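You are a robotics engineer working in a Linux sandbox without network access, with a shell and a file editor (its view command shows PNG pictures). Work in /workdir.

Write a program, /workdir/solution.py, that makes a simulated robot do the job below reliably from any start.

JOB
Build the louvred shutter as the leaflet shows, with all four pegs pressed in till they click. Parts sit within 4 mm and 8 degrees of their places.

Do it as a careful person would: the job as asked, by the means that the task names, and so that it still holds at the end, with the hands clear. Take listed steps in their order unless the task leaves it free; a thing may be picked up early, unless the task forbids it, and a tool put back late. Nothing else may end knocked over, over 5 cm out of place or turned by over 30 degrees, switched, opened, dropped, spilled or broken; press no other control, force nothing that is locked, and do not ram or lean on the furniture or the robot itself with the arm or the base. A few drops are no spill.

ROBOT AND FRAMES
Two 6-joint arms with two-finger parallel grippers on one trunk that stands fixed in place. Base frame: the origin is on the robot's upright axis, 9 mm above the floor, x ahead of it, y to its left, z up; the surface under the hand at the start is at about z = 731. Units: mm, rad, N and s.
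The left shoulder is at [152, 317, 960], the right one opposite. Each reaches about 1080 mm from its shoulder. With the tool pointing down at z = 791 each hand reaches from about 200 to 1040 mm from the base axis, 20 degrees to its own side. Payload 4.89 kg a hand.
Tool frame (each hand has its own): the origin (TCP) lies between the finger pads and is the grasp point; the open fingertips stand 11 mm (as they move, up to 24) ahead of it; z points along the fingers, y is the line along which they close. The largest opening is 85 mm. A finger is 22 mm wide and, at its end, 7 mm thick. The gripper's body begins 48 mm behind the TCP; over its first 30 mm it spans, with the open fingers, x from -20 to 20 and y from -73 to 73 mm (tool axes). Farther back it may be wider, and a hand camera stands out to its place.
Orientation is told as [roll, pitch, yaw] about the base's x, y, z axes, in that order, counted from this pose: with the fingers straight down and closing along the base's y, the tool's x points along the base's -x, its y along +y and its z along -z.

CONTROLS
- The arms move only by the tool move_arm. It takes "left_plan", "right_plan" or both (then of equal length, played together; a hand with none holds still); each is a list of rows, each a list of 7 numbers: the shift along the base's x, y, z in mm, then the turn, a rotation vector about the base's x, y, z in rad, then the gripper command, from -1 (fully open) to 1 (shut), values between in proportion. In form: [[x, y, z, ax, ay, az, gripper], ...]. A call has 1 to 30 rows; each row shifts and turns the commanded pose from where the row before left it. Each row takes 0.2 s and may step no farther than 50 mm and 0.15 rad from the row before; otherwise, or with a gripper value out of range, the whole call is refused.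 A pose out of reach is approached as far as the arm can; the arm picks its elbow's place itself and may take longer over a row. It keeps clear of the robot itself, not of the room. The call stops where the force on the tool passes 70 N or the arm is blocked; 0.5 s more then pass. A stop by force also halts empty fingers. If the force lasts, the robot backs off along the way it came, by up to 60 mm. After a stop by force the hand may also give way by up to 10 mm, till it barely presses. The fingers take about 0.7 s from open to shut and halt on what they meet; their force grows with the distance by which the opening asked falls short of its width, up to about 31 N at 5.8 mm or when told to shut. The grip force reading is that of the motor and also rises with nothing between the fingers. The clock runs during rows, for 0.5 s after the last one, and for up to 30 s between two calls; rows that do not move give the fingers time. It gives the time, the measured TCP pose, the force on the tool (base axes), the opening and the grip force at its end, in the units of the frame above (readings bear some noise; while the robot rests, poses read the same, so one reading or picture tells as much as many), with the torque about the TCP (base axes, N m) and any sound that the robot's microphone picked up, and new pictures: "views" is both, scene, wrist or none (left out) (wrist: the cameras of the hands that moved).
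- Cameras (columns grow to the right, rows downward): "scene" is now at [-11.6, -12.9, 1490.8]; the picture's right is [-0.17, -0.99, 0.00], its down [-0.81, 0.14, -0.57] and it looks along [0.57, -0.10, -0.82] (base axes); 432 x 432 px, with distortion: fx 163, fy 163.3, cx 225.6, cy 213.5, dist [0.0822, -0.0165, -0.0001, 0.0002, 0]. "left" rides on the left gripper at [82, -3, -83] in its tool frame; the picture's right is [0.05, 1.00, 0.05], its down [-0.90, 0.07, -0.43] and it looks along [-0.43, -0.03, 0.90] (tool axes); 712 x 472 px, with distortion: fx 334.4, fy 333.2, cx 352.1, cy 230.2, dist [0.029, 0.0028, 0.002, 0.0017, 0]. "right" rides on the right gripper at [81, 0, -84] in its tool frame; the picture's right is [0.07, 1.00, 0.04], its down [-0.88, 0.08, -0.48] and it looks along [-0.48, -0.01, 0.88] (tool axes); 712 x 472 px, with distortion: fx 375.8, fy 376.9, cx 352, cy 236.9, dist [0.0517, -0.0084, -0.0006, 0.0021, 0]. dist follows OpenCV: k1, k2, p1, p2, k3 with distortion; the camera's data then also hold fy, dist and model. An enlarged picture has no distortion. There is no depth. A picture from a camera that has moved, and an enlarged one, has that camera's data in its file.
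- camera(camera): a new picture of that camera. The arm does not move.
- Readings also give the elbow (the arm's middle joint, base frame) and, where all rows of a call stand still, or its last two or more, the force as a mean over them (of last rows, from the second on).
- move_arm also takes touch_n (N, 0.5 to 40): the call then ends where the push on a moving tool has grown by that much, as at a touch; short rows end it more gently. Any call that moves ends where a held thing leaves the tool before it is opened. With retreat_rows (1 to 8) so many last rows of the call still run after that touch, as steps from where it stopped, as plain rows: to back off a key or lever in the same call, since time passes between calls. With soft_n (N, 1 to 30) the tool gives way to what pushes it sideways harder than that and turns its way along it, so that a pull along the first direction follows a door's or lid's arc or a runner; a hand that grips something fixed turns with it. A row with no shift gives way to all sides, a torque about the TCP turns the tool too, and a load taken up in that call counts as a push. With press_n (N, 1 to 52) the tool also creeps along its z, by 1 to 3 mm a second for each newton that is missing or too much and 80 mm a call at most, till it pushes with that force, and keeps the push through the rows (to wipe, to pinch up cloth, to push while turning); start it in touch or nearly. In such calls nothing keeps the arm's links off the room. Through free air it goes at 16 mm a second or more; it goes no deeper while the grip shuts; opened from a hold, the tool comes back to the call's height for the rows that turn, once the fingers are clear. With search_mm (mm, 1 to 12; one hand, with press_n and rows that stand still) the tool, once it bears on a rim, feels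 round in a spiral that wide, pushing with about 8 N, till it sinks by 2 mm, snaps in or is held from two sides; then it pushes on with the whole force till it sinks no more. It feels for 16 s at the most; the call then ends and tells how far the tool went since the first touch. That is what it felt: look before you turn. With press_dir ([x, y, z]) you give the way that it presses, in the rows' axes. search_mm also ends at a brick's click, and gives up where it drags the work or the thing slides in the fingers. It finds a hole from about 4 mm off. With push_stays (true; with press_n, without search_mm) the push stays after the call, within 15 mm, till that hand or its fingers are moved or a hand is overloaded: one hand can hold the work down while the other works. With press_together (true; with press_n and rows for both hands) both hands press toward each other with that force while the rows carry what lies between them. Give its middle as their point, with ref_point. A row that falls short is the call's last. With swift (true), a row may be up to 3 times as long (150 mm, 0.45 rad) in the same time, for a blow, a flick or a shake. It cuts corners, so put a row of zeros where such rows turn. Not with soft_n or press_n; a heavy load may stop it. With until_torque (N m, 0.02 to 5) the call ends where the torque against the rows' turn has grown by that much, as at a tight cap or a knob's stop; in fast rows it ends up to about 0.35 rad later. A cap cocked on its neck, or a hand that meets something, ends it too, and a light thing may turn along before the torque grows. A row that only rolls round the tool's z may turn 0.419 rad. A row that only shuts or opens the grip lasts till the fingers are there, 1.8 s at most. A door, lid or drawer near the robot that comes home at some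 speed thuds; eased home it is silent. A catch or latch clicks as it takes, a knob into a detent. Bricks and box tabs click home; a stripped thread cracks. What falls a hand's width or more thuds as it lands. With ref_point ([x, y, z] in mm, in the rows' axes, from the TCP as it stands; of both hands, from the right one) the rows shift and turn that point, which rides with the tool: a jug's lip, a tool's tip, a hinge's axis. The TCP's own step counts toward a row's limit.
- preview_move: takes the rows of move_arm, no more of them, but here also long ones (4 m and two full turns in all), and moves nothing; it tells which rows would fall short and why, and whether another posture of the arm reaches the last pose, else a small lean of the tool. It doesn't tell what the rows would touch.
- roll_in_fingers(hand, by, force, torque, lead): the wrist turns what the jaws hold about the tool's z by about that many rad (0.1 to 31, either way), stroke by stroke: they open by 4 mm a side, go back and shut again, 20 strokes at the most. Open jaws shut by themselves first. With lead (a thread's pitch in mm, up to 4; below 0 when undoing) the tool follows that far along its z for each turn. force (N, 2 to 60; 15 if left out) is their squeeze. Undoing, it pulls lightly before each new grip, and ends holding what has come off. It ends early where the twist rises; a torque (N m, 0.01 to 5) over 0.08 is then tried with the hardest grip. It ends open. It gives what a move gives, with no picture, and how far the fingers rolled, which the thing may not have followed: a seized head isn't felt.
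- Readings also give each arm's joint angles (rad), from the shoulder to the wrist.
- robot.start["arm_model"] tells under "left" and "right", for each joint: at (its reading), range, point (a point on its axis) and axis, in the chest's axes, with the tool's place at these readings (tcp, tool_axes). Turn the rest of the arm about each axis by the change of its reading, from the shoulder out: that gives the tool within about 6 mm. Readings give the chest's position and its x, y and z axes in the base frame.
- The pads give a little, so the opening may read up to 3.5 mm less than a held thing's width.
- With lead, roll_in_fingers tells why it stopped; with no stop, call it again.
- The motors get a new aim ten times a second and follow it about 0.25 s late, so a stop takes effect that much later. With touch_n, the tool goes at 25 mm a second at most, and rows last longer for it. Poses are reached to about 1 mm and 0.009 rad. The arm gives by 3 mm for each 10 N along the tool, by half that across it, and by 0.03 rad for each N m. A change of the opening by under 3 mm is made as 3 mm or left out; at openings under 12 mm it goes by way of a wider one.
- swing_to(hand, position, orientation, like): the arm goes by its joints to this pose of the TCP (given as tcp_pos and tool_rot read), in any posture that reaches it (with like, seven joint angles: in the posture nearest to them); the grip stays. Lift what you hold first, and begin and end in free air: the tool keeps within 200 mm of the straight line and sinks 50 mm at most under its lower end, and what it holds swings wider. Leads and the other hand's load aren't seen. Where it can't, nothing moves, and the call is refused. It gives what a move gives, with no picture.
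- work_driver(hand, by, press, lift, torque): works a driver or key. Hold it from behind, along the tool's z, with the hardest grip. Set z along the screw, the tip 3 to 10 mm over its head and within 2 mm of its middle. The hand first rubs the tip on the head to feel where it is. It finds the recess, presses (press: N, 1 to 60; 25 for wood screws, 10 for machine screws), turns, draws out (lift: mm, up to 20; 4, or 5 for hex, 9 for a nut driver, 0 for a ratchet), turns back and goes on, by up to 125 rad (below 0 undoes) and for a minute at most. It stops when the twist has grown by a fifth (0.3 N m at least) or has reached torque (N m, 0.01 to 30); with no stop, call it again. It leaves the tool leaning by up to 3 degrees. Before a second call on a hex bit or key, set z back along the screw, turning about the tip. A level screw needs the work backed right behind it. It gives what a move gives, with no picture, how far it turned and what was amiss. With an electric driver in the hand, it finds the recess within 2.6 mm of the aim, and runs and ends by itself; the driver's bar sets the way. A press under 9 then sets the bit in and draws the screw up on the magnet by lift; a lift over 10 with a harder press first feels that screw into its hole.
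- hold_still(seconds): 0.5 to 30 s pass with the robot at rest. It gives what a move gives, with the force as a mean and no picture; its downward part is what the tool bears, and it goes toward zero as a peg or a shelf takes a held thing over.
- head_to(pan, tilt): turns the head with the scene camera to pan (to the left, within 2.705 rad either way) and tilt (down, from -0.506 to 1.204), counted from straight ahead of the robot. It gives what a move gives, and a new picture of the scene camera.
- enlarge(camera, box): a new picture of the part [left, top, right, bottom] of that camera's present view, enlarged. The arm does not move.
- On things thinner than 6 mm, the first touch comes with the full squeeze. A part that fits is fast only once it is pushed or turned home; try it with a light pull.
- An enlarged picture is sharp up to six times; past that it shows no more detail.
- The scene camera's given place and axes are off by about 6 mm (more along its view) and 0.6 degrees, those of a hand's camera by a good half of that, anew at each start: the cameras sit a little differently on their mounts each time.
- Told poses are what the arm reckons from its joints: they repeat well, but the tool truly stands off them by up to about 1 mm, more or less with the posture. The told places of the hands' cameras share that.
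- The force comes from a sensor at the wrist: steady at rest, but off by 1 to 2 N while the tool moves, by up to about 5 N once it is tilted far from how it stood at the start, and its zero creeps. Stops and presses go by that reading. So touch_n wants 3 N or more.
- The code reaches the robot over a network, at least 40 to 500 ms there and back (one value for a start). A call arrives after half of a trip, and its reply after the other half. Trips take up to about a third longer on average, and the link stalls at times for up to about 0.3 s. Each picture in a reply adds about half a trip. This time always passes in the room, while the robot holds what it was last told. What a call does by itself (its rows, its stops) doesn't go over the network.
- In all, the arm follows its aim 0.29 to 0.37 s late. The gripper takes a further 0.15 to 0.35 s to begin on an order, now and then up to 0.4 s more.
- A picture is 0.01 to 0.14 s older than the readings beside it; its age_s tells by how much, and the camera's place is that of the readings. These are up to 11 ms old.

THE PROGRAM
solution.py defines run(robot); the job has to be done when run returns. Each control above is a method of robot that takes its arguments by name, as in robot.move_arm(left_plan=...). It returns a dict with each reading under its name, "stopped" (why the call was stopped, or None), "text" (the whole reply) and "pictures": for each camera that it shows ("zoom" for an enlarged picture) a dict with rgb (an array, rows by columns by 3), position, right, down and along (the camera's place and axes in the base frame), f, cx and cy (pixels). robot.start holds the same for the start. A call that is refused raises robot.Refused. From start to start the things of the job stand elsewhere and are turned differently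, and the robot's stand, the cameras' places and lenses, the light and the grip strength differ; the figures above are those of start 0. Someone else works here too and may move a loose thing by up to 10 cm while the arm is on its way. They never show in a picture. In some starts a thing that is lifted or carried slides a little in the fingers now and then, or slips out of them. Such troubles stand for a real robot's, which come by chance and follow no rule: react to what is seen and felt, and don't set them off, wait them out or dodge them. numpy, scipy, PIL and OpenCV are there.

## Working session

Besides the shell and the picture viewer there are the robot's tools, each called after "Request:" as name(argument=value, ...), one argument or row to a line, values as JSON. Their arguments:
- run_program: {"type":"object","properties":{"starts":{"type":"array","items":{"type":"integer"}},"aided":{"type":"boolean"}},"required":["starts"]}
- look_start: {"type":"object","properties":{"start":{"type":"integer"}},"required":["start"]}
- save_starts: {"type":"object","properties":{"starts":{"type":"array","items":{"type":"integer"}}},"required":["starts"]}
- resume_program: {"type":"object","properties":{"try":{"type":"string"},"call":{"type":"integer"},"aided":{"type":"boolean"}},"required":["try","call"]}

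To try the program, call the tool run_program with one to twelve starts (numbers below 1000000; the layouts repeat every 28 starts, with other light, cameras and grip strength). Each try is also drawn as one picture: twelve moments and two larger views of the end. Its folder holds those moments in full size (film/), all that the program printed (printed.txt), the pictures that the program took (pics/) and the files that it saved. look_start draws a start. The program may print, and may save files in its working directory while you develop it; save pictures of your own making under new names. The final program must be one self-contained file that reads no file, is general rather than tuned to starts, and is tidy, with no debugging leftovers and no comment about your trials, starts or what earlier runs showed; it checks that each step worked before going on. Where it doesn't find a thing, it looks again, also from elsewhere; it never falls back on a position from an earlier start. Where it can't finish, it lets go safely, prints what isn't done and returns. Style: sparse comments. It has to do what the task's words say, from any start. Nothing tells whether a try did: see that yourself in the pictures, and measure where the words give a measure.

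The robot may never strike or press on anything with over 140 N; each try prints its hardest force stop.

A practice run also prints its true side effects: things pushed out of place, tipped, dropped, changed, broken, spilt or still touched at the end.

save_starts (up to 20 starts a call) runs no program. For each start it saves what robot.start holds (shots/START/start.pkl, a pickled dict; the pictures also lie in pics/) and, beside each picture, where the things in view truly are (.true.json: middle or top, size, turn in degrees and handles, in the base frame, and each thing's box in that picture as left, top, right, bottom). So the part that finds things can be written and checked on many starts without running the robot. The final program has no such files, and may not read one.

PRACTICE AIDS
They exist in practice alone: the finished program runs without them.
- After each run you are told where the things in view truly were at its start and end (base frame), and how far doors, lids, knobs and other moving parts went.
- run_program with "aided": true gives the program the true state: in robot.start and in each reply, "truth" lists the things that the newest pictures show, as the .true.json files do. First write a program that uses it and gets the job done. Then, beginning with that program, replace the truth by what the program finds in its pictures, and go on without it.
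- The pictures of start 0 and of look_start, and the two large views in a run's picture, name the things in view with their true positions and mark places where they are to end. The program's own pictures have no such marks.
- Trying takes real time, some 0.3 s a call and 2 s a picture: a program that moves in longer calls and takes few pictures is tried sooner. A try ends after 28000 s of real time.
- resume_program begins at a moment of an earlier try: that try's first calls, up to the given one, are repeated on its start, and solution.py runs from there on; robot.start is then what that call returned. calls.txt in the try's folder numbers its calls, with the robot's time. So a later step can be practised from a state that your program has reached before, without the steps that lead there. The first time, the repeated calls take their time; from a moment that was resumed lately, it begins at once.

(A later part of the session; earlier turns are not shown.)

```bash
cd /workdir && cat src/40_shapes.py src/20_kinematics.py; cat dev/debug.py
```

```text
# ------------------------------------------------------------------ shapes

def ramp(v, low, high):
    return np.clip((v - low) / (high - low), 0, 1)


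def white(rgb):
    top = rgb.max(-1) + 1
    return ramp(rgb.min(-1) / top, 0.52, 0.74) * 1.25 * np.log(np.maximum(top / 50, 1))


def teal(rgb):
    cool = rgb[..., 1:].min(-1)
    return ramp((cool - rgb[..., 0]) / (rgb.max(-1) + 12), 0.13, 0.3)


def reddish(rgb):
    r, g, b = np.moveaxis(rgb, -1, 0) + 10
    return 4 * np.log(np.maximum(r / g / 1.25, 1)) * ramp((g - b + 6) / (abs(r - b) + 6), -0.02, 0.06)


def rim(corners, spacing, up=Z):
    """Edge samples (point, tangent, outward) round a face whose corners run anticlockwise."""
    rows = []
    for a, b in zip(np.array(corners, float), np.roll(corners, -1, 0)):
        count = max(round(length(b - a) / spacing), 4 if length(b - a) > 1.9 else 1)
        rows += [(a + (b - a) * (k + 0.5) / count, unit(b - a), np.cross(unit(b - a), up)) for k in range(count)]
    return np.array(rows)


def hole_rim(centre, side=1):
    return rim(centre + 4.3 * turn(Z, -side * np.arange(16) * np.pi / 8)[:, :3, 0], 2, side * Z)


def face_rim(box, up, spacing):
    a = np.roll(abs(up), 1)
    b = np.cross(up, a)
    corners = np.array([up + a + b, up - a + b, up - a - b, up + a - b]) * box.half
    return rim(place(box.pose, corners), spacing, box.pose[:3, :3] @ up)


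class Solid:
    """Boxes that are known in pictures by the rims of some of their faces."""

    ends = ()

    def __init__(self, boxes, colour, rims):
        self.boxes, self.colour, self.edges = boxes, colour, np.concatenate(rims)
        self.hull = self.edges[::4, 0]

    def outline(self, eye):
        p, along, out = np.swapaxes(self.edges, 0, 1)
        return self.edges[((unit(eye - p) * np.cross(out, along)).sum(-1) > 0.25) & ~hidden(p, eye, self.boxes)]


class Slab(Solid):
    """A box with rounded edges that is known by its silhouette."""

    def __init__(self, box, colour, rounding, spacing):
        core, self.rounding = Box(box.pose, box.half - rounding), rounding
        super().__init__([box], colour, [face_rim(core, s * up, spacing) for up in (X, Y, Z) for s in (-1, 1)])

    def outline(self, eye):
        p, along, out = np.swapaxes(self.edges, 0, 1)
        away = unit(np.cross(along, eye - p))
        last_seen = (((eye - p) * np.cross(out, along)).sum(-1) > 0) & (((eye - p) * out).sum(-1) <= 0)
        return np.stack([p + self.rounding * away, along, away], 1)[last_seen]


class Turned:
    """A round shape about z, made of convex pieces given as (height, radius) lists."""

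    ends = ()

    def __init__(self, pieces, spacing):
        spokes = turn(Z, np.arange(40) * np.pi / 20)[:, :3, 0]
        self.clouds = [np.concatenate([z * Z + r * spokes for z, r in piece]) for piece in pieces]
        self.boxes = [Box.between(c.min(0), c.max(0)) for c in self.clouds]
        self.hull = np.concatenate(self.clouds)[::10]
        self.colour, self.spacing = reddish, spacing

    def outline(self, eye):
        axes = axes_pose(eye, (0.3, 0.5, 0.8), -eye)[:3, :3]

        def flat(points):
            q = (points - eye) @ axes
            return (q[:, :2] / q[:, 2:] * length(eye)).astype(np.float32)

        rings = [c[cv2.convexHull(flat(c), returnPoints=False)[:, 0]] for c in self.clouds]
        rows = []
        for ring in rings:
            closed = np.concatenate([ring, ring[:1]])
            run = np.r_[0, np.cumsum(length(np.diff(flat(closed), axis=0)))]
            marks = np.arange(0, run[-1], self.spacing)
            k = np.searchsorted(run, marks, "right") - 1
            along = closed[k + 1] - closed[k]
            p = closed[k] + along * ((marks - run[k]) / (run[k + 1] - run[k]))[:, None]
            out = unit(np.cross(unit(along), eye - p))
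            out *= np.sign((out * (p - ring.mean(0))).sum(-1, keepdims=True))
            clear = np.ones(len(p), bool)
            for other in map(flat, rings):
                side, to = np.roll(other, -1, 0) - other, flat(p + 0.5 * out)[:, None] - other
                left = side[:, 0] * to[..., 1] > side[:, 1] * to[..., 0]
                clear &= left.any(1) & ~left.all(1)
            rows.append(np.stack([p, np.cross(out, unit(eye - p)), out], 1)[clear])
        return np.concatenate(rows)


def both_sides(low, high, mirror):
    return [Box.between(low, high), Box.between(np.multiply(low, mirror), np.multiply(high, mirror))]


def frame_shape():
    boxes = (both_sides((136, -120, 0), (160, 120, 46), (-1, 1, 1))
             + both_sides((-136, 76, 0), (136, 116.5, RAIL_TOP), (1, -1, 1))
             + both_sides((-136, 116.5, 0), (136, 120, 46), (1, -1, 1)))
    teeth = [(seat[0, 3] + x, y, RAIL_TOP) for seat in SLAT_SEATS for x, y in ((6.7, 76), (6.7, 89), (19.3, 89), (19.3, 76))]
    side = np.array([(-136, 76, RAIL_TOP), *teeth, (136, 76, RAIL_TOP)])
    window = rim([*side, *side[::-1] * (1, -1, 1)], 6)
    window[abs(window[:, 0, 0]) > 135.9, 0, 2] = 46
    outer = face_rim(Box.between((-160, -120, 0), (160, 120, 46)), Z, 6)
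    return Solid(boxes, white, [window, outer, *map(hole_rim, HOLES)])


def strip_shapes():
    """A strip, and one that lies on the frame, where it is white on white but for its holes."""
    box = Box(np.eye(4), (135, 20, 6))
    holes = [hole_rim(np.array((x, 0, 6 * s)), s) for x in (-100, 100) for s in (-1, 1)]
    return Solid([box], white, [face_rim(box, Z, 5), face_rim(box, -Z, 5), *holes]), Solid([box], white, holes[1::2])


def board_shape(boxes, holes=()):
    return Solid(boxes, None, [*(face_rim(box, Z, 6) for box in boxes), *map(hole_rim, holes)])


SLOT_LEAN = np.radians(35)
RAIL_TOP = 42
HOLES = grid((-100, 100), (-96, 96), (RAIL_TOP,))
SLAT_SEATS = [shift((30 * k - 105, 0, 23.3)) @ turn(Y, SLOT_LEAN) for k in range(8)]
STRIP_SEATS = [shift((0, y, 48)) for y in (-96, 96)]

FRAME = frame_shape()
STRIP, LAID_STRIP = strip_shapes()
SLAT = Slab(Box(np.eye(4), (3, 88, 20)), teal, 1.6, 4)
STRIP.ends, SLAT.ends = (X, -X), (Y, -Y)
PEG_STEM, PEG_HEAD = ((-19, 2), (-15, 3.85), (5, 3.85)), ((5, 8), (16.5, 8), (19, 6))
PEG, KNOB = Turned([PEG_STEM, PEG_HEAD], 1.5), Turned([PEG_HEAD], 1.5)
LEAFLET = Slab(Box(shift(4 * Z) @ turn(Y, 0.48) @ shift(148.5 * Z), (0.9, 210, 148.5)), white, 0, 12)
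RACK = board_shape([Box.between((-139, -105, 0), (139, 105, 10)), *both_sides((-139, 62, 10), (139, 74, 24), (1, -1, 1))])
TRAY = board_shape([Box.between((-100, -145, 0), (100, 145, 10)), Box.between((40, -110, 10), (70, 110, 36)),
                    *both_sides((-85, 53, 10), (15, 63, 18), (1, -1, 1))], grid((55,), (-90, -30, 30, 90), (36,)))


class Part:
    def __init__(self, shape, pose):
        self.shape, self.pose = shape, pose

    def boxes(self):
        return [box.moved(self.pose) for box in self.shape.boxes]


def dressed(built):
    """The frame's shape with the parts that are in it."""
    strips = [np.concatenate([place(part.pose, LAID_STRIP.edges[:, :1]), LAID_STRIP.edges[:, 1:] @ part.pose[:3, :3].T], 1)
              for part in built if part.shape is STRIP]
    return Solid(FRAME.boxes + [box for part in built for box in part.boxes()], white, [FRAME.edges, *strips])


# -------------------------------------------------------------- kinematics

DOWN = np.diag([-1.0, 1.0, -1.0, 1.0])
UPPER_ARM, FOREARM, SIDE_STEP, WRIST, TOOL = 425.4, 391.9, 134.1, 100.0, 242.3
STRETCH = UPPER_ARM + FOREARM - 8
ROLL_LIMIT = 3.0
STEEPEST = 1.38  # keeps the elbows ahead of the trunk
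WIDEST = 85.2
CAMERA_BODY = Box.between((40, -36, -135), (104, 36, -72))


def fingertip(opening):
    """How far the fingertips stand ahead of the TCP."""
    return np.interp(opening, (0, 21, 43, 64, 85), (24.2, 24.3, 22.3, 18.0, 11.0))


def hand_spheres(opening):
    w, t = opening / 2, fingertip(opening)
    rows = [(x, w + y, t - z, 1) for x in (-10, -5, 0, 5, 10) for y in (1, 6.5) for z in (1, 6, 12, 22, 36)
            if z == 1 or abs(x) != 5]
    rows += [(x, w + y, t - z, 4) for x in (-4, 4) for y, z in ((9.5, 21), (10.5, 30), (14, 39))]
    rows += [(x, w + 25.5, t - 51, 7) for x in (-9, 0, 9)]
    knuckle = np.interp(opening, (0, 85), (55, 63)), np.interp(opening, (0, 85), (-63, -87))
    rows += [(x, *knuckle, 9) for x in (-11, 11)]
    rows += [(x, (knuckle[0] + w + 25.5) / 2, (knuckle[1] + t - 51) / 2, 8) for x in (-11, 11)]
    rows += [(x, y, z, 8) for x in (-13, 13) for y, z in ((w + 8, t - 46), (14, -54))]
    rows += [(x, -y, z, r) for x, y, z, r in rows]
    rows += [(0, 0, -100, 40), (0, 0, -135, 43), (0, 0, -175, 45)]
    rows += [(84, -14, -92, 22), (84, 14, -92, 22), (58, 0, -118, 22)]
    rows = np.array(rows, float)
    return rows[:, :3], rows[:, 3]


def hand_boxes(opening):
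    """The gripper's outline, for telling what it hides."""
    w, t = opening / 2, fingertip(opening)
    boxes = [Box.between((-20, -66, -95), (20, 66, -62)), Box.between((-38, -42, -300), (38, 42, -78))]
    for s in (-1, 1):
        boxes += [Box.between((-11, s * w, t - 38), (11, s * (w + 7.5), t)),
                  Box.between((-8, s * (w + 6), t - 40), (8, s * (w + 16), t - 14)),
                  Box.between((-19, s * (w + 1), -60), (19, s * (w + 33), t - 37)),
                  Box.between((-19, s * 14, -70), (19, s * min(w + 52, 74), t - 54))]
    return boxes


class Linkage:
    """One arm's geometry.

    A posture is (pan, wrist distance, TCP height, pitch, lean, roll).
    """

    def __init__(self, side, shoulder):
        self.side, self.shoulder = side, np.asarray(shoulder, float)

    def posture(self, T):
        wrist = at(T) - TOOL * T[..., :3, 2] - self.shoulder
        out = np.sqrt(np.maximum(length(wrist[..., :2]) ** 2 - SIDE_STEP ** 2, 1))
        pan = heading(wrist) + self.side * np.arctan2(SIDE_STEP, out)
        M = turn(Z, -pan) @ T @ DOWN
        pitch = np.arctan2(M[..., 0, 2], M[..., 2, 2])
        lean = np.arcsin(np.clip(-M[..., 1, 2], -1, 1))
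        roll = np.arctan2(M[..., 1, 0], M[..., 1, 1])
        return np.stack([pan, out - WRIST * np.cos(pitch), T[..., 2, 3], pitch, lean, roll], -1)

    def wrist_height(self, u):
        pitch, lean = u[..., 3], u[..., 4]
        return u[..., 2] + TOOL * np.cos(pitch) * np.cos(lean) + WRIST * np.sin(pitch) - self.shoulder[2]

    def raised(self, u):
        """The upper arm's angle above the horizontal."""
        out, up = u[..., 1], self.wrist_height(u)
        d = np.clip(np.hypot(out, up), 50, UPPER_ARM + FOREARM - 0.1)
        return np.arctan2(up, out) + np.arccos((d * d + UPPER_ARM ** 2 - FOREARM ** 2) / (2 * d * UPPER_ARM))

    def in_plane(self, u, out, inward, up):
        c, s = np.cos(u[..., 0]), np.sin(u[..., 0])
        return self.shoulder + np.stack([out * c + self.side * inward * s, out * s - self.side * inward * c, up], -1)

    def pose(self, u):
        T = turn(Z, u[..., 0]) @ turn(Y, u[..., 3]) @ turn(X, u[..., 4]) @ turn(Z, u[..., 5]) @ DOWN
        wrist = self.in_plane(u, u[..., 1] + WRIST * np.cos(u[..., 3]), SIDE_STEP,
                              self.wrist_height(u) - WRIST * np.sin(u[..., 3]))
        T[..., :3, 3] = wrist + TOOL * T[..., :3, 2]
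        return T

    def spare_reach(self, T, steepest=STEEPEST, slack=0.0):
        """Reach left over in mm; below zero where the arm cannot take the pose."""
        u = self.posture(T)
        spare = STRETCH - np.hypot(u[..., 1], self.wrist_height(u))
        easy = (abs(u[..., 3:]) - slack < (1.45, 1.2, ROLL_LIMIT)).all(-1) & (self.raised(u) < steepest)
        return np.where(easy, spare, -100.0)

    def route(self, postures):
        u = np.concatenate([np.linspace(a, b, int((abs(b - a) / (0.03, 20, 20, 0.06, 0.06, 0.1)).max()) + 2)
                            for a, b in zip(postures, postures[1:])])
        farthest = np.sqrt(np.maximum((STRETCH + 4) ** 2 - self.wrist_height(u) ** 2, 1))
        u[1:-1, 1] = np.minimum(u[:, 1], farthest)[1:-1]
        return self.pose(u)

    def spheres(self, T):
        u = self.posture(T)
        out, up = u[..., 1], self.wrist_height(u)
        elbow_out, elbow_up = UPPER_ARM * np.cos(self.raised(u)), UPPER_ARM * np.sin(self.raised(u))
        balls = [(at(T) - back * T[..., :3, 2], 54) for back in (215, 262)]
        balls += [(self.in_plane(u, out + k * np.cos(u[..., 3]), SIDE_STEP, up - k * np.sin(u[..., 3])), 54) for k in (-20, 40)]
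        balls += [(self.in_plane(u, out, inward, up), 54) for inward in (70, -10)]
        for k in np.linspace(0, 0.85, 6):
            balls += [(self.in_plane(u, elbow_out + k * (out - elbow_out), 7, elbow_up + k * (up - elbow_up)), 70 - 25 * k),
                      (self.in_plane(u, (1 - k) * elbow_out, 138, (1 - k) * elbow_up), 75)]
        return np.stack([b[0] for b in balls], -2), np.array([b[1] for b in balls], float)


def paced(poses, pace):
    """Poses for evenly timed rows along a path, slower at both ends."""
    move, rotation = step_between(poses[:-1], poses[1:])
    run = np.r_[0, np.cumsum(np.maximum(length(move) / pace, length(rotation) * 330 / pace) + 1e-6)]
    count = int(run[-1]) + 3
    speed = np.minimum(np.minimum(np.arange(count), np.arange(count)[::-1]) + 1, 3)
    marks = np.interp(np.cumsum(speed) / speed.sum() * run[-1], run, np.arange(len(run)))
    k = np.minimum(marks.astype(int), len(move) - 1)
    share = (marks - k)[:, None]
    return stepped(poses[k], share * move[k], share * rotation[k])




import time as _time, pickle as _pickle, traceback as _tb, sys as _sys
np.set_printoptions(precision=1,suppress=True,linewidth=220)
_f=open('log.txt','w'); _t0=_time.time(); _S=dict(n=0,clock=0,job=None,pic=0,truth=None,depth=0)
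def LOG(*a): print(f"[{_S['n']} {_S['clock']:.0f}s r{_time.time()-_t0:.0f}]",*a,file=_f,flush=True)
_NAMES={id(v):k for k,v in list(globals().items()) if isinstance(v,(Solid,Turned))}
def _pose(T): return f"{at(T)} r{np.degrees(Rotation.from_matrix(T[:3,:3]).as_rotvec())}"
class _Spy:
    def __init__(s,r): s._r=r; s.start=r.start; s.Refused=r.Refused
    def __getattr__(s,name):
        f=getattr(s._r,name)
        def call(**k):
            rep=f(**k); _S['n']+=1; _S['clock']=rep.get('clock',_S['clock'])
            if 'truth' in rep and rep.get('pictures'): _S['truth']=rep['truth']
            odd=[l for l in rep['text'].split('\n') if not l.startswith(('clock','left','right','chest','head','stopped'))] if name=='move_arm' else []
            if rep.get('stopped') or odd:
                h='left' if 'left_plan' in k else 'right'
                LOG('  !',h,(rep.get('stopped') or '').replace('the force on the tool changed by as much as was asked; the commanded pose now lies on the row\'s line, as far along as the tool got','touch')[:200],odd or '','F',rep.get(h+'_contact_force'),'op',rep.get(h+'_opening'))
            return rep
        return call
_fit=fit
_WHO=set(Job.__dict__)|set(Scout.__dict__)
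def fit(views,shape,pose,spread,reach=6,others=()):
    P,sup=_fit(views,shape,pose,spread,reach,others); who=_sys._getframe(1).f_code.co_name
    if who in _WHO and not who.startswith('spot_'): _note(who,views,shape,pose,P,sup,others); _S['sup']=sup; _S['P0']=pose
    return P,sup
_best=best_fit
def best_fit(views,shape,poses,spread,reach,others=(),*a):
    poses=list(poses); P,sup=_best(views,shape,poses,spread,reach,others,*a); who=_sys._getframe(1).f_code.co_name
    if P is not None and who in _WHO and who!='spot_slats': _note(who,views,shape,poses[0],P,sup,others)
    return P,sup
def _pack(v): return dict(v.__dict__,image=cv2.imencode('.jpg',v.image.astype(np.uint8),[1,97,cv2.IMWRITE_JPEG_SAMPLING_FACTOR,0x111111])[1].tobytes(),blinds=[(b.pose,b.half) for b in v.blinds])
def _note(who,views,shape,pose,P,sup,others):
    nm=_NAMES.get(id(shape),'WORK'); tr=''
    c=[t for t in _S['truth'] or [] if t['name'].endswith(nm.lower())]
    if c: tr='true '+str(min((place(inv(P),np.array(t['centre'])) for t in c),key=length))
    if who in('calibrate','spot_frame','find_leaflet','find_board') and sup>.5: return
    LOG('  fit',who,nm,f'{sup:.2f}','d',_pose(inv(pose)@P),tr); j=_S['job']
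    _pickle.dump(dict(who=who,shape=nm,views=[_pack(v) for v in views],pose=pose,P=P,sup=sup,others=[(b.pose,b.half) for b in others],truth=_S['truth'],table=j.table,
        parts=[(_NAMES[id(p.shape)],p.pose) for p in j.parts()],built=[(_NAMES[id(p.shape)],p.pose) for p in j.built],hands=[(h.pose,h.opening,h.hold if h.load else None) for h in j.hands]),open(f"f{_S['n']:03d}_{who}.pkl",'wb'))
def _wrap(cls,name,after):
    f=getattr(cls,name,None)
    if not f: return
    def g(self,*a,**k):
        try: r=f(self,*a,**k)
        except (Setback,_S['Refused']) as e:
            if not getattr(e,'told',0): LOG('SETBACK' if not isinstance(e,OutOfSight) else 'unseen',name,e); e.told=1
            raise
        t=after(self,r,*a,**k)
        if t is not None: LOG(name,t)
        return r
    setattr(cls,name,g)
def _feel(h,r,T,*a,**k):
    j=_S['job']; return f"left {at(T)-at(h.pose)} F{h.force}"+(f" load {at(inv(j.frame.pose)@h.pose@h.hold)}" if h.load else '')
def _tilt(T): return f'tilt {np.degrees(np.arccos(-T[2,2])):.0f} cam {T[:3,0]}'
_wrap(Hand,'feel',_feel)
_wrap(Hand,'play',lambda h,r,*a,**k:f"PRESS {at(h.pose)} F{h.force} op {h.opening} "+str({q:r[q] for q in r if not q.startswith(('left','right','chest','head','text','truth','pictures','clock'))}) if 'press_n' in k else None)
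_wrap(Hand,'jaws',lambda h,r,o:f'{h.name} {o:.0f} -> {h.opening} at {at(h.pose)} {_tilt(h.pose)}')
_wrap(Bench,'__init__',lambda j,r,*a:_S.update(job=j))
_wrap(Job,'survey',lambda j,r:f"{_pose(j.frame.pose)} loose {[_NAMES[id(p.shape)][:2] for p in j.loose]} {[_NAMES[id(k)] for k in j.fixtures]}")
_wrap(Job,'find',lambda j,r,sh:f"{_NAMES[id(sh)]} missing {j.missing(sh)} "+' '.join(str(at(p.pose).round().astype(int)) for p in j.of_kind(sh)))
_wrap(Job,'plan_pick',lambda j,r,kind,seats:f"{r[0].name} {at(r[1].pose)} grasp {r[2]} {at(kind.grasps[r[2]])} w{kind.widths[r[2]]} {_tilt(r[1].pose@kind.grasps[r[2]])}")
_wrap(Job,'plan_handover',lambda j,r,*a:f"{_pose(r[0])} {r[1:]}")
_wrap(Job,'fill',lambda j,r:f"DONE {len(j.built)}")
_wrap(Job,'haul',lambda j,r,p,m:f"{_NAMES[id(p.shape)]} {m} -> {j.hauled[p]}")
def _stray(j,r,views,shape,near):
    P=r if r is not None else shift(j.above(near,0)); _note('stray',views,shape,shift(j.above(near,0)),P,_fit(views,shape,P,np.full(6,1e-3),1.2,j.boxes())[1],j.boxes()); return 'none' if r is None else _pose(r)
_wrap(Job,'stray',_stray)
for _n in('travel','grip','peer','pick','bring','regroup','withdraw'): _wrap(Job,_n,lambda *a,**k:None)
_run=run
def run(robot):
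    _S['Refused']=robot.Refused
    try: _run(_Spy(robot))
    except Exception: LOG(_tb.format_exc()); print('EXC',_tb.format_exc()[-150:])
    LOG('end')
```

```bash
cd /workdir && grep -n "" runs/018_start320/log.txt | sed -n '95,215p' | cut -c1-190
```

```text
95:[168 341s r534]   fit check_hold SLAT 0.99 d [-0.1 -0.1  0.1] r[-0.1  0.1  0.1] true [ 0.  -1.   0.2]
96:[170 347s r543]   fit check_hold SLAT 0.52 d [-2.1 -0.3  1.7] r[-0.6  1.6 -0.6] true [ 2.  -0.9 -1.7]
97:[172 352s r552]   fit measure_hold SLAT 0.53 d [ -1.4 -12.4  -4.9] r[-16.   -1.5  -1. ] true [ 1.2 -0.4  0.4]
98:[172 352s r552]   fit measure_hold SLAT 0.47 d [-0.9  0.1  0. ] r[0.1 1.8 0. ] true [ 2.2 -0.5  0.5]
99:[173 359s r559]   fit fit_frame WORK 0.80 d [-0.5  0.2  0.6] r[ 0. -0. -0.] 
100:[175 362s r563] feel left [ 0.5  0.3 -2.1] F[ 1.1 -0.1  1.9] load [69.9  2.8 62.8]
101:[176 363s r567] feel left [-1.  -0.8 -0.9] F[3.8 1.6 2.3] load [68.3 -0.2 61.8]
102:[177 365s r572] feel left [ 0.4 -0.5 -1.6] F[3.7 3.1 4.7] load [65.2 -0.8 56.7]
103:[178 368s r582]   ! left stopped in row 10 (left hand): touch  F [0.8, 1.0, -2.3] op 6.1
104:[178 368s r582] feel left [ 1.3  3.8 -8. ] F[ 0.8  1.  -2.3] load [48.8  0.  33.6]
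105:[179 368s r583]   fit check_hold SLAT 0.85 d [ 0.6 -0.3 -1.2] r[0.5 4.2 0.4] true [1.3 0.3 1.6]
106:[181 373s r599]   fit measure_hold SLAT 0.73 d [  0.2 -12.9 -10.1] r[-14.6   3.2  -0.5] true [ 2.7 -1.   7.3]
107:[181 373s r599]   fit measure_hold SLAT 0.85 d [-0.  0. -0.] r[0.  0.1 0. ] true [ 2.7 -1.   7.3]
108:[183 381s r618] jaws left 13 -> 12.8 at [796.8 -86.2 800.9] tilt 39 cam [-0.9  0.4 -0.3]
109:[186 387s r623]   fit fit_frame WORK 0.82 d [0.1 0.  0.5] r[0.  0.1 0.1] 
110:[186 387s r623]   fit sitting SLAT 0.99 d [-0.   0.  -0.9] r[ 0. -0. -0.] true [ 0.1 -0.6 -0.3]
111:[186 387s r623] fill DONE 6
112:[186 387s r625] plan_pick left [890.4 347.8 778.2] grasp 130 [  0.  -21.6  24.5] w6 tilt 20 cam [-0.9  0.3 -0.3]
113:[190 394s r631]   fit pick SLAT 0.88 d [-0.7  0.1  0.6] r[ 0.  -0.  -0.1] true [-0.3 -0.8  0.1]
114:[192 399s r635] feel left [ 0.3 -0.2 -0.5] F[ 0.8  0.  -1.6]
115:[193 400s r637] jaws left 0 -> 6.1 at [869.6 354.8 803.8] tilt 20 cam [-0.9  0.3 -0.3]
116:[195 402s r640]   fit check_hold SLAT 0.99 d [-0.1 -0.3 -0. ] r[-0.  -0.4 -0.1] true [-0.3 -0.3  0.6]
117:[197 409s r649]   fit check_hold SLAT 0.48 d [-1.8  1.4  2.1] r[-0.8  1.8 -0.4] true [ 1.7 -1.6 -2.2]
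118:[199 415s r659]   fit measure_hold SLAT 0.42 d [ -1.9 -12.9  -8.6] r[-14.7  -0.3  -1.8] true [ 1.8 -0.3  3.7]
119:[199 415s r659]   fit measure_hold SLAT 0.47 d [-0.5 -0.3 -0.1] r[0.1 0.3 0.1] true [2.3 0.  3.8]
120:[200 422s r667]   fit fit_frame WORK 0.73 d [0.  0.1 0.5] r[ 0. -0. -0.] 
121:[202 425s r671] feel left [-0.4  1.1 -0.7] F[ 0.3 -1.2 -1.4] load [100.9   3.7  61.3]
122:[203 426s r676] feel left [-0.3 -0.8 -0.2] F[ 1.1 -0.7  0.8] load [99.2 -1.1 60.7]
123:[204 428s r682] feel left [ 0.7 -0.5 -1.6] F[ 1.6 -0.5  4.2] load [95.6 -1.1 56.7]
124:[205 430s r690]   ! left stopped in row 6 (left hand): touch  F [0.4, -0.9, -0.5] op 6.1
125:[205 430s r690] feel left [ 0.2  1.2 -5.2] F[ 0.4 -0.9 -0.5] load [86.1  0.3 44.2]
126:[206 430s r691]   fit check_hold SLAT 0.26 d [-0.5 -0.   0.5] r[-0.1  0.5 -0.1] true [ 3.4 -1.6  2.2]
127:[208 436s r713]   fit measure_hold SLAT 0.41 d [ -0.2 -14.1  -6.3] r[-31.7   3.7   1. ] true [ 3.2 -2.9  4.8]
128:[208 436s r713]   fit measure_hold SLAT 0.37 d [-0.6  0.   0. ] r[-0.   0.8  0.1] true [ 3.6 -2.9  4.9]
129:[209 444s r733] SETBACK bring the slat did not go in
130:[212 451s r748]   fit fit_frame WORK 0.80 d [-0.1  0.1  0.3] r[0. 0. 0.] 
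131:[213 451s r749]   fit check_hold SLAT 0.62 d [2.3 0.  0.3] r[-0.1 -6.   0.2] true [ 1.  -2.8  5.6]
132:[215 457s r759]   fit measure_hold SLAT 0.75 d [  1.4 -13.3  -1.3] r[-15.9 -13.2  -0.4] true [ 1.8 -0.3  0.1]
133:[215 457s r759]   fit measure_hold SLAT 0.57 d [-0.1 -0.2  0.1] r[-0.  -0.6  0. ] true [ 2.  -0.1 -0. ]
134:[216 464s r769] plan_handover [650.    0.  878.3] r[ 25.4 -15.1 142.8] (np.int64(3), np.int64(114))
135:[221 480s r795]   fit measure_hold SLAT 0.87 d [-1.3 10.8 -6.2] r[15.9 -8.4  1.5] true [-0.5  0.4 -1.2]
136:[221 480s r795]   fit measure_hold SLAT 0.96 d [-0.  -0.1 -0. ] r[ 0.  -0.3 -0. ] true [-0.4  0.4 -1.2]
137:[223 487s r803] feel left [0.6 0.3 0.2] F[0.2 0.1 0.2]
138:[224 488s r805] jaws right 0 -> 6.1 at [625.  -40.9 897.8] tilt 19 cam [-0.6 -0.8 -0.2]
139:[225 490s r807] jaws left 16 -> 16.0 at [665.3  17.  900.5] tilt 29 cam [ 0.4  0.8 -0.4]
140:[227 492s r811]   fit check_hold SLAT 0.56 d [-0.   0.  -0.1] r[ 0.1 -0.4 -0.1] true [-0.1  0.4 -1.2]
141:[230 502s r824]   fit check_hold SLAT 0.94 d [-0.2 -0.5 -0.4] r[ 0.2  0.5 -0.1] true [-0.1  0.8 -1.2]
142:[230 502s r824]   fit fit_frame WORK 0.74 d [-0.2 -0.5  0.1] r[-0.  -0.   0.1] 
143:[232 505s r828] feel left [0.3 0.5 0.4] F[-0.8  1.7  0.4] load [100.2   2.6  60. ]
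144:[233 507s r830] feel left [-0.7 -0.4  0.4] F[-0.2  1.7 -0.1] load [99.1 -0.8 60. ]
145:[234 508s r833] feel left [-0.   0.7 -1.8] F[-1.8  0.7  3.2] load [96.8 -0.  57.3]
146:[235 510s r840] feel left [ 0.3  0.  -0.2] F[-1.5  1.9  5.6] load [84.2 -0.7 38.8]
147:[236 510s r841]   fit check_hold SLAT 0.60 d [-0.1  0.  -0.1] r[ 0.  -1.  -0.1] true [-0.   0.8  8.4]
148:[237 512s r846] jaws right 13 -> 12.8 at [ 763.4 -112.2  806.3] tilt 36 cam [-0.9  0.3 -0.1]
149:[240 518s r851]   fit fit_frame WORK 0.73 d [-0.  -0.8 -0.2] r[-0.   0.1  0.2] 
150:[240 518s r851]   fit fit_frame WORK 0.73 d [-0.  -0.8 -0.2] r[-0.   0.1  0.2] 
151:[240 518s r851]   fit sitting SLAT 0.02 d [0.  0.  3.9] r[-1.  0.  0.] true [-1.7  0.7 16.6]
152:[240 518s r851] SETBACK fill the slat does not sit in its place
153:[242 521s r855]   fit fit_frame WORK 0.76 d [-0.  -0.  -0.1] r[0.  0.1 0. ] 
154:[242 521s r855]   fit fit_frame WORK 0.76 d [-0.  -0.  -0.1] r[0.  0.1 0. ] 
155:[244 524s r859]   fit fit_frame WORK 0.73 d [-0.2  0.2 -0. ] r[-0.   0.1 -0. ] 
156:[244 524s r859]   fit fit_frame WORK 0.73 d [-0.2  0.2 -0. ] r[-0.   0.1 -0. ] 
157:[244 524s r860]   fit sitting SLAT 0.02 d [0.  0.  4.5] r[-1.  0.  0.] true [-1.4  0.6 16. ]
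158:[261 553s r910]   fit stray SLAT 0.86 d [-29.9 -86.5  41.2] r[-130.3  -94.6  -54.1] true [-0.2 -0.3  0.4]
159:[261 553s r910] stray [ 812.1 -111.2  789.5] r[-130.3  -94.6  -54.1]
160:[261 553s r910] find SLAT missing 0 [880 314 778] [ 812 -111  790]
161:[261 553s r911] plan_pick right [ 812.1 -111.2  789.5] grasp 118 [ 0.  -0.7 23.8] w6 tilt 36 cam [ 1.  -0.3  0.1]
162:[266 576s r929]   fit pick SLAT 0.68 d [-0.1  0.3 -0.4] r[ 0.3 -1.1 -0.2] true [-0.1  0.  -0.1]
163:[268 581s r932] feel left [0.5 0.1 0. ] F[-0.6  0.8 -0.1]
164:[269 582s r936] jaws right 0 -> 6.1 at [ 802.9 -123.3  807.5] tilt 37 cam [ 1.  -0.3  0.1]
165:[271 584s r941]   fit check_hold SLAT 0.55 d [0.5 0.5 0.9] r[-1.5  2.4  0.2] true [-0.6 -0.9 -0.9]
166:[273 590s r952]   fit measure_hold SLAT 0.74 d [  0.4 -10.4   2.4] r[-17.7   2.9   0. ] true [-0.5 -0.5 -0.3]
167:[273 590s r952]   fit measure_hold SLAT 0.51 d [0.1 0.4 0.1] r[-0.1  0.1 -0.1] true [-0.6 -0.9 -0.4]
168:[277 608s r974]   fit check_hold SLAT 0.90 d [-0.7 -0.5 -1. ] r[ 0.2 -2.8 -0.2] true [0.1 0.1 0.7]
169:[277 608s r974]   fit fit_frame WORK 0.78 d [ 0.1 -0.  -0. ] r[-0.  -0.1 -0. ] 
170:[279 611s r977] feel left [-0.1  0.1  0.7] F[-0.7  1.3 -0.8] load [99.8  3.  59.6]
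171:[280 612s r979] feel left [-0.9  0.3 -0.7] F[-0.6  1.5 -0.6] load [99.8 -0.5 61. ]
172:[281 614s r982] feel left [ 0.3 -0.2 -0.2] F[ 0.3  0.3 -1.1] load [95.7 -1.  54.6]
173:[282 616s r987] feel left [ 0.3 -0.1  0.7] F[-0.5  0.7 -0.5] load [80.1 -0.5 31.2]
174:[283 616s r988]   fit check_hold SLAT 0.67 d [-0.5  0.  -0.3] r[-0.2 -0.5  0.1] true [0.9 0.1 1.2]
175:[284 618s r990] jaws right 13 -> 12.8 at [ 808.3 -118.5  799.9] tilt 36 cam [-0.9  0.3 -0.1]
176:[287 622s r995]   fit fit_frame WORK 0.73 d [ 0.3 -0.3 -0.1] r[ 0.   0.1 -0.1] 
177:[287 622s r996]   fit fit_frame WORK 0.73 d [ 0.3 -0.3 -0.1] r[ 0.   0.1 -0.1] 
178:[287 622s r996]   fit sitting SLAT 0.93 d [-0.  -0.  -1.1] r[-0.1 -0.   0. ] true [-0.4  0.4  0.4]
179:[287 622s r996] fill DONE 7
180:[287 622s r996] plan_pick left [880.2 314.  778.2] grasp 145 [  0.  -28.4  34.5] w6 tilt 30 cam [-0.8  0.3 -0.5]
181:[292 634s r1006]   fit pick SLAT 0.84 d [-0.2  0.8  0.4] r[0.  0.6 0. ] true [ 0.5 -1.9  0.4]
182:[294 639s r1010] feel left [0.6 0.1 0. ] F[ 0.2  0.9 -1.4]
183:[295 640s r1012] jaws left 0 -> 6.1 at [853.2 321.8 812.3] tilt 30 cam [-0.8  0.3 -0.5]
184:[297 642s r1016]   fit check_hold SLAT 0.95 d [-0.2 -0.4 -0.1] r[-0.   0.2 -0.1] true [ 0.2 -1.6  0.3]
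185:[299 649s r1024]   fit check_hold SLAT 0.41 d [-1.6 -0.   0.8] r[-0.2  3.9  0.2] true [ 1.7 -1.3 -0.4]
186:[301 654s r1033]   fit measure_hold SLAT 0.50 d [ -2.5 -15.3 -11. ] r[-19.9   2.6   1. ] true [ 2.5 -2.4  4.3]
187:[301 654s r1033]   fit measure_hold SLAT 0.56 d [-0.5  0.2  0.1] r[-0.1  0.3  0.1] true [ 3.  -2.6  4.2]
188:[302 662s r1042]   fit fit_frame WORK 0.76 d [0.2 0.5 0.8] r[-0.1  0.  -0.1] 
189:[304 665s r1047] feel left [-0.6 -0.3 -0.5] F[ 0.2  0.3 -2.1] load [129.8   3.8  61.3]
190:[305 666s r1050] feel left [-0.2 -0.6 -0.6] F[ 1.4  0.2 -2.6] load [129.8  -0.8  61.4]
191:[306 668s r1057] feel left [ 0.1  0.3 -1.3] F[2.7 1.  0.1] load [126.4  -0.1  56.6]
192:[307 669s r1062] feel left [ 0.1  0.1 -2. ] F[2.8 1.4 4.6] load [122.2   0.2  52.2]
193:[308 669s r1063]   fit check_hold SLAT 0.88 d [ 0.7 -0.2 -0.6] r[ 0.2  0.5 -0.1] true [ 1.3 -1.8  5.1]
194:[309 672s r1069] jaws left 13 -> 12.8 at [ 766.5 -159.7  829.2] tilt 45 cam [-0.7  0.5 -0.5]
195:[312 678s r1074]   fit fit_frame WORK 0.82 d [0.1 0.1 0.3] r[-0.   0.1 -0.2] 
196:[312 678s r1074]   fit sitting SLAT 1.00 d [-0.  -0.  -0.4] r[-0. -0.  0.] true [-0.  -0.8 -0.5]
197:[312 678s r1074] fill DONE 8
198:[314 680s r1077]   fit fit_frame WORK 0.99 d [-0.2  0.4  0.1] r[ 0. -0.  0.] 
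199:[323 696s r1095]   fit find_strips STRIP 0.90 d [ 0.3  0.6 -0.3] r[2.  0.  0.1] true [ 0.6 -0.5  0.2]
200:[327 702s r1102]   fit find_strips STRIP 0.93 d [ 0.1  0.8 -0.2] r[1.4 0.  0.1] true [-0.3 -0.   0.3]
201:[327 702s r1102] find STRIP missing 0 [ 805 -250  773] [ 798 -325  773]
202:[327 702s r1104] plan_pick right [ 798.3 -325.   772.7] grasp 78 [15.   0.  21.6] w40 tilt 0 cam [-1.   0.1 -0. ]
203:[331 710s r1111]   fit pick STRIP 0.97 d [ 0.3 -0.1  0.3] r[-0.3 -0.2 -0. ] true [-0.1  0.1  0.1]
204:[333 714s r1115]   ! right stopped in row 9 (right hand): touch  F [-0.3, -1.4, 0.3] op 58.4
205:[333 714s r1115] feel left [-0.2 -0.2 -3.5] F[-0.3 -1.4  0.3]
206:[335 718s r1120] jaws right 0 -> 0.0 at [ 783.4 -322.7  802.4] tilt 0 cam [-1.   0.1  0. ]
207:[336 720s r1123] jaws right 46 -> 46.1 at [ 783.4 -322.7  802.4] tilt 0 cam [-1.   0.1  0. ]
208:[336 720s r1123] SETBACK grip the grip missed
209:[339 725s r1128]   fit fit_frame WORK 0.97 d [-0.5 -1.  -0.2] r[0.  0.  0.1] 
210:[341 727s r1130]   fit fit_frame WORK 0.97 d [ 0.3  0.5 -0.2] r[ 0. -0. -0.] 
211:[341 727s r1130]   fit sitting LAID_STRIP 0.30 d [4.4 5.  0.2] r[0.  0.1 0.6] 
212:[350 742s r1150]   fit find_strips STRIP 0.91 d [ 0.3  0.8 -0.4] r[1.9 0.  0.1] true [ 0.6 -0.7  0.3]
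213:[354 748s r1156]   fit find_strips STRIP 0.64 d [ 2.8 -0.4 -5.1] r[-0.7 -0.1  0.1] true [-0.5 -1.3  2.2]
214:[354 748s r1156] find STRIP missing 0 [ 805 -250  773] [ 798 -342  768]
215:[354 748s r1158] plan_pick right [ 805.4 -250.3  772.7] grasp 78 [15.   0.  21.6] w40 tilt 1 cam [-1.   0.1 -0. ]
```

```bash
cd /workdir && cat dev/show.py | head -40; cat dev/rp.py; ls runs/018_start320 | head -80 | tr '\n' ' '
```

```text
"""show.py out.png scale pkl... : overlays of dumped fits"""
import sys; sys.path.insert(0,'/workdir/dev')
from data import *
def unpack(f):
    d=pickle.load(open(f,'rb')); vs=[]
    for p in d['views']:
        v=View.__new__(View); v.__dict__.update(p); v.image=cv2.imdecode(np.frombuffer(p['image'],np.uint8),1).astype(np.float32); v.blinds=[Box(*b) for b in p['blinds']]; vs.append(v)
    d['views']=vs; d['others']=[Box(*b) for b in d['others']]
    for k in('parts','built'): d[k]=[Part(globals()[n],P) for n,P in d[k]]
    d['name']=d['shape']; d['shape']=globals().get(d['shape']) or dressed(d['built'])
    return d
if __name__=='__main__':
    ims=[]
    for f in sys.argv[3:]:
        d=unpack(f)
        for v in d['views']:
            im=bgr(v)
            try: drawm(im,v,d['shape'],d['P'],d['others'])
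            except Exception as e: print(e)
            cv2.putText(im,f[-28:]+f" {d['sup']:.2f}",(5,18),0,.55,(0,255,255),2); ims.append(im)
    sheet(ims,sys.argv[1],2 if len(ims)<5 else 3,float(sys.argv[2]))
"""pictures of a run by call number"""
import sys; sys.path.insert(0,'/workdir/dev')
from show import *
def runpics(R):
    calls=[l.split() for l in open(R+'/calls.txt')]
    ns=[int(c[0]) for c in calls if len(c)>3 and c[3] in('camera','enlarge','head_to')]
    fs=sorted(glob.glob(R+'/pics/*.png'),key=lambda f:int(os.path.basename(f).split('_')[0]))[3:]
    return dict(zip(ns,fs))
calls.txt f046_pick.pkl f051_check_hold.pkl f053_check_hold.pkl f053_fit_frame.pkl f059_check_hold.pkl f061_measure_hold.pkl f066_fit_frame.pkl f066_sitting.pkl f070_pick.pkl f075_check_hold.pkl f077_check_hold.pkl f077_fit_frame.pkl f083_check_hold.pkl f085_measure_hold.pkl f090_fit_frame.pkl f090_sitting.pkl f094_pick.pkl f099_check_hold.pkl f101_check_hold.pkl f101_fit_frame.pkl f107_check_hold.pkl f111_fit_frame.pkl f111_sitting.pkl f115_pick.pkl f120_check_hold.pkl f122_check_hold.pkl f122_fit_frame.pkl f128_check_hold.pkl f132_fit_frame.pkl f132_sitting.pkl f136_pick.pkl f141_check_hold.pkl f143_check_hold.pkl f145_measure_hold.pkl f146_fit_frame.pkl f152_check_hold.pkl f154_measure_hold.pkl f159_fit_frame.pkl f159_sitting.pkl f163_pick.pkl f168_check_hold.pkl f170_check_hold.pkl f172_measure_hold.pkl f173_fit_frame.pkl f179_check_hold.pkl f181_measure_hold.pkl f186_fit_frame.pkl f186_sitting.pkl f190_pick.pkl f195_check_hold.pkl f197_check_hold.pkl f199_measure_hold.pkl f200_fit_frame.pkl f206_check_hold.pkl f208_measure_hold.pkl f212_fit_frame.pkl f213_check_hold.pkl f215_measure_hold.pkl f221_measure_hold.pkl f227_check_hold.pkl f230_check_hold.pkl f230_fit_frame.pkl f236_check_hold.pkl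 f240_fit_frame.pkl f240_sitting.pkl f242_fit_frame.pkl f244_fit_frame.pkl f244_sitting.pkl f261_stray.pkl f266_pick.pkl f271_check_hold.pkl f273_measure_hold.pkl f277_check_hold.pkl f277_fit_frame.pkl f283_check_hold.pkl f287_fit_frame.pkl f287_sitting.pkl f292_pick.pkl f297_check_hold.pkl 
```

```bash
cd /workdir && export OMP_NUM_THREADS=1 OPENBLAS_NUM_THREADS=1; python dev/show.py v/a.png 0.9 runs/018_start320/f331_pick.pkl runs/018_start320/f354_find_strips.pkl; sed -n '328,338p' runs/018_start320/calls.txt | cut -c1-200
```

```text
328 708.0 s move_arm
329 708.0 s camera
330 709.7 s move_arm
331 709.8 s camera
332 711.9 s move_arm
333 714.5 s move_arm
334 715.5 s move_arm
335 717.7 s move_arm
336 719.9 s move_arm
337 721.9 s move_arm
338 725.1 s move_arm
```

View /workdir/v/a.png

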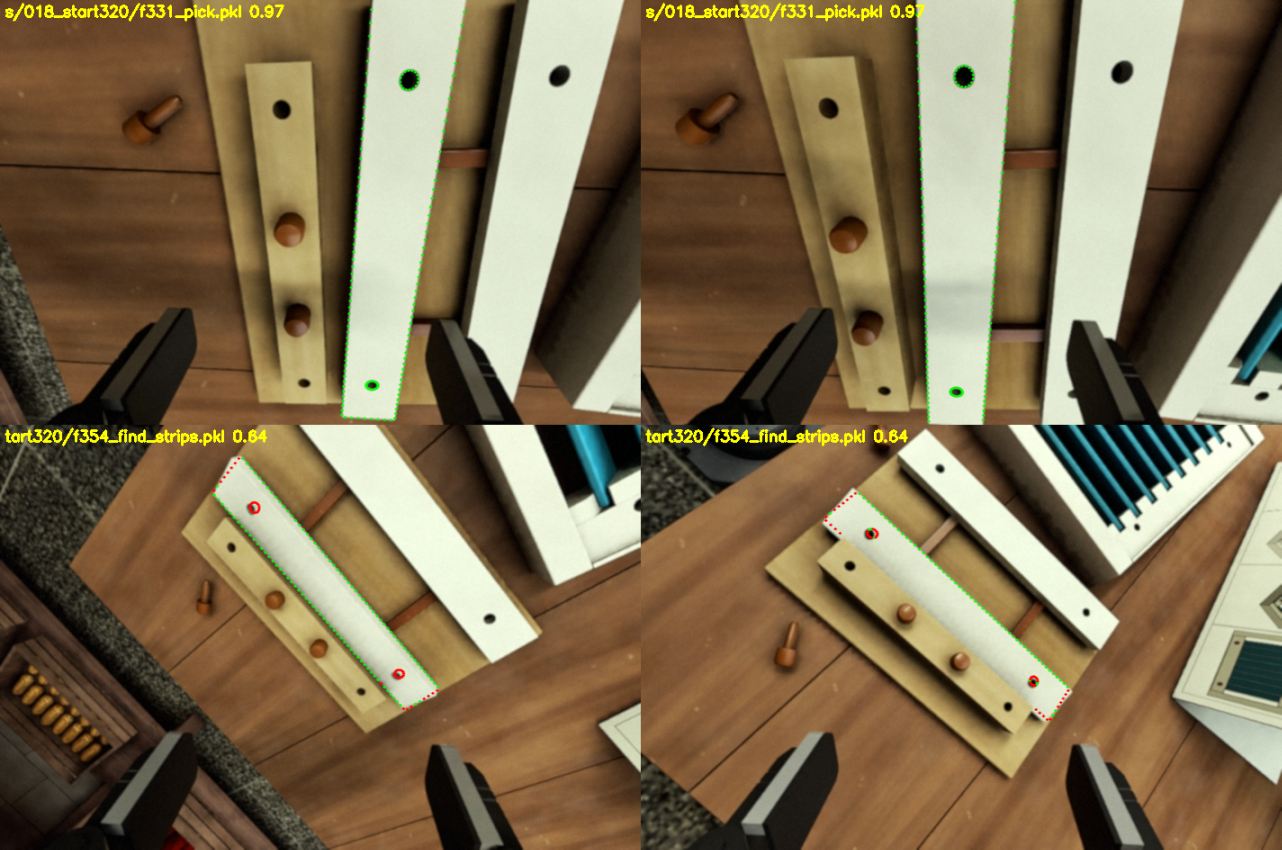

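```bash
cd /workdir && grep -v "fit_frame" runs/018_start311/log.txt | awk '/DONE 10/{p=1} p' | cut -c1-170 | grep -E "find|plan_pick|confirm|SETBACK|DONE" | head -24; python dev/show.py v/a.png 0.8 $(ls runs/018_start311/f45*confirm_peg.pkl | tail -1)
```

```text
[271 566s r759] fill DONE 10
[277 578s r774]   fit confirm_peg PEG 0.93 d [ -0.9  -0.3 -34.3] r[0.  0.6 0. ] true [-0.4 -0.8  0.6]
[281 585s r783]   fit confirm_peg PEG 0.99 d [  1.3  -0.7 -34.1] r[-0.7 -2.6  0. ] true [-1.3 -0.3  0.5]
[313 652s r864]   fit confirm_peg PEG 0.90 d [35.1 -1.5  1. ] r[ 0.1  1.3 -0. ] true [-0.   0.   0.6]
[365 780s r1012]   fit confirm_peg PEG 0.88 d [38.5 -3.3  0.1] r[-0.1 -0.3  0. ] true [-0.1  0.5  0.3]
[365 780s r1012] find PEG missing 0 [652 532 776] [646 472 777] [ 983 -149  754] [ 838 -270  754]
[365 780s r1028] plan_pick left [652.4 531.8 776.4] grasp 10 [ 0.   0.  31.3] w16 tilt 0 cam [-0.3 -1.   0. ]
[392 846s r1127] fill DONE 11
[392 846s r1138] plan_pick left [646.3 472.3 776.5] grasp 10 [ 0.   0.  31.3] w16 tilt 0 cam [-0.3 -1.   0. ]
[418 903s r1236] fill DONE 12
[418 903s r1244] plan_pick right [ 837.7 -270.4  753.9] grasp 38 [18.4  0.  21.9] w16 tilt 45 cam [0.4 0.6 0.7]
[446 970s r1363] fill DONE 13
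[446 970s r1366] SETBACK plan_pick no peg can be gripped
[460 1005s r1405]   fit confirm_peg PEG 0.91 d [35.7  0.1  1.2] r[-0.   0.4 -0. ] true [-0.6 -0.1  0.6]
[460 1005s r1405] find PEG missing 0 [ 983 -149  753]
[460 1005s r1408] SETBACK plan_pick no peg can be gripped
[474 1039s r1440]   fit confirm_peg PEG 0.90 d [36.2  1.4 -1.2] r[ 0.1 -1.7  0. ] true [-1.  -0.1  0.6]
[474 1039s r1440] find PEG missing 0 [ 983 -149  753]
[474 1039s r1443] SETBACK plan_pick no peg can be gripped
[488 1074s r1476]   fit confirm_peg PEG 0.91 d [35.7  0.1  0.9] r[ 0.   0.4 -0. ] true [-0.4 -0.1  0.5]
[488 1074s r1476] find PEG missing 0 [ 983 -148  754]
[488 1074s r1478] SETBACK plan_pick no peg can be gripped
[502 1110s r1511]   fit confirm_peg PEG 0.90 d [35.3 -1.5  0.2] r[ 0.1 -0.4  0. ] true [-0.3 -0.7  0.5]
[502 1110s r1511] find PEG missing 0 [ 982 -148  754]ls: cannot access 'runs/018_start311/f45*confirm_peg.pkl': No such file or directory
Traceback (most recent call last):
  File "/workdir/dev/show.py", line 21, in <module>
    sheet(ims,sys.argv[1],2 if len(ims)<5 else 3,float(sys.argv[2]))
    ~~~~~^^^^^^^^^^^^^^^^^^^^^^^^^^^^^^^^^^^^^^^^^^^^^^^^^^^^^^^^^^^
  File "/workdir/sheet.py", line 4, in sheet
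    h=max(i.shape[0] for i in ims); w=max(i.shape[1] for i in ims)
ValueError: max() iterable argument is empty
```

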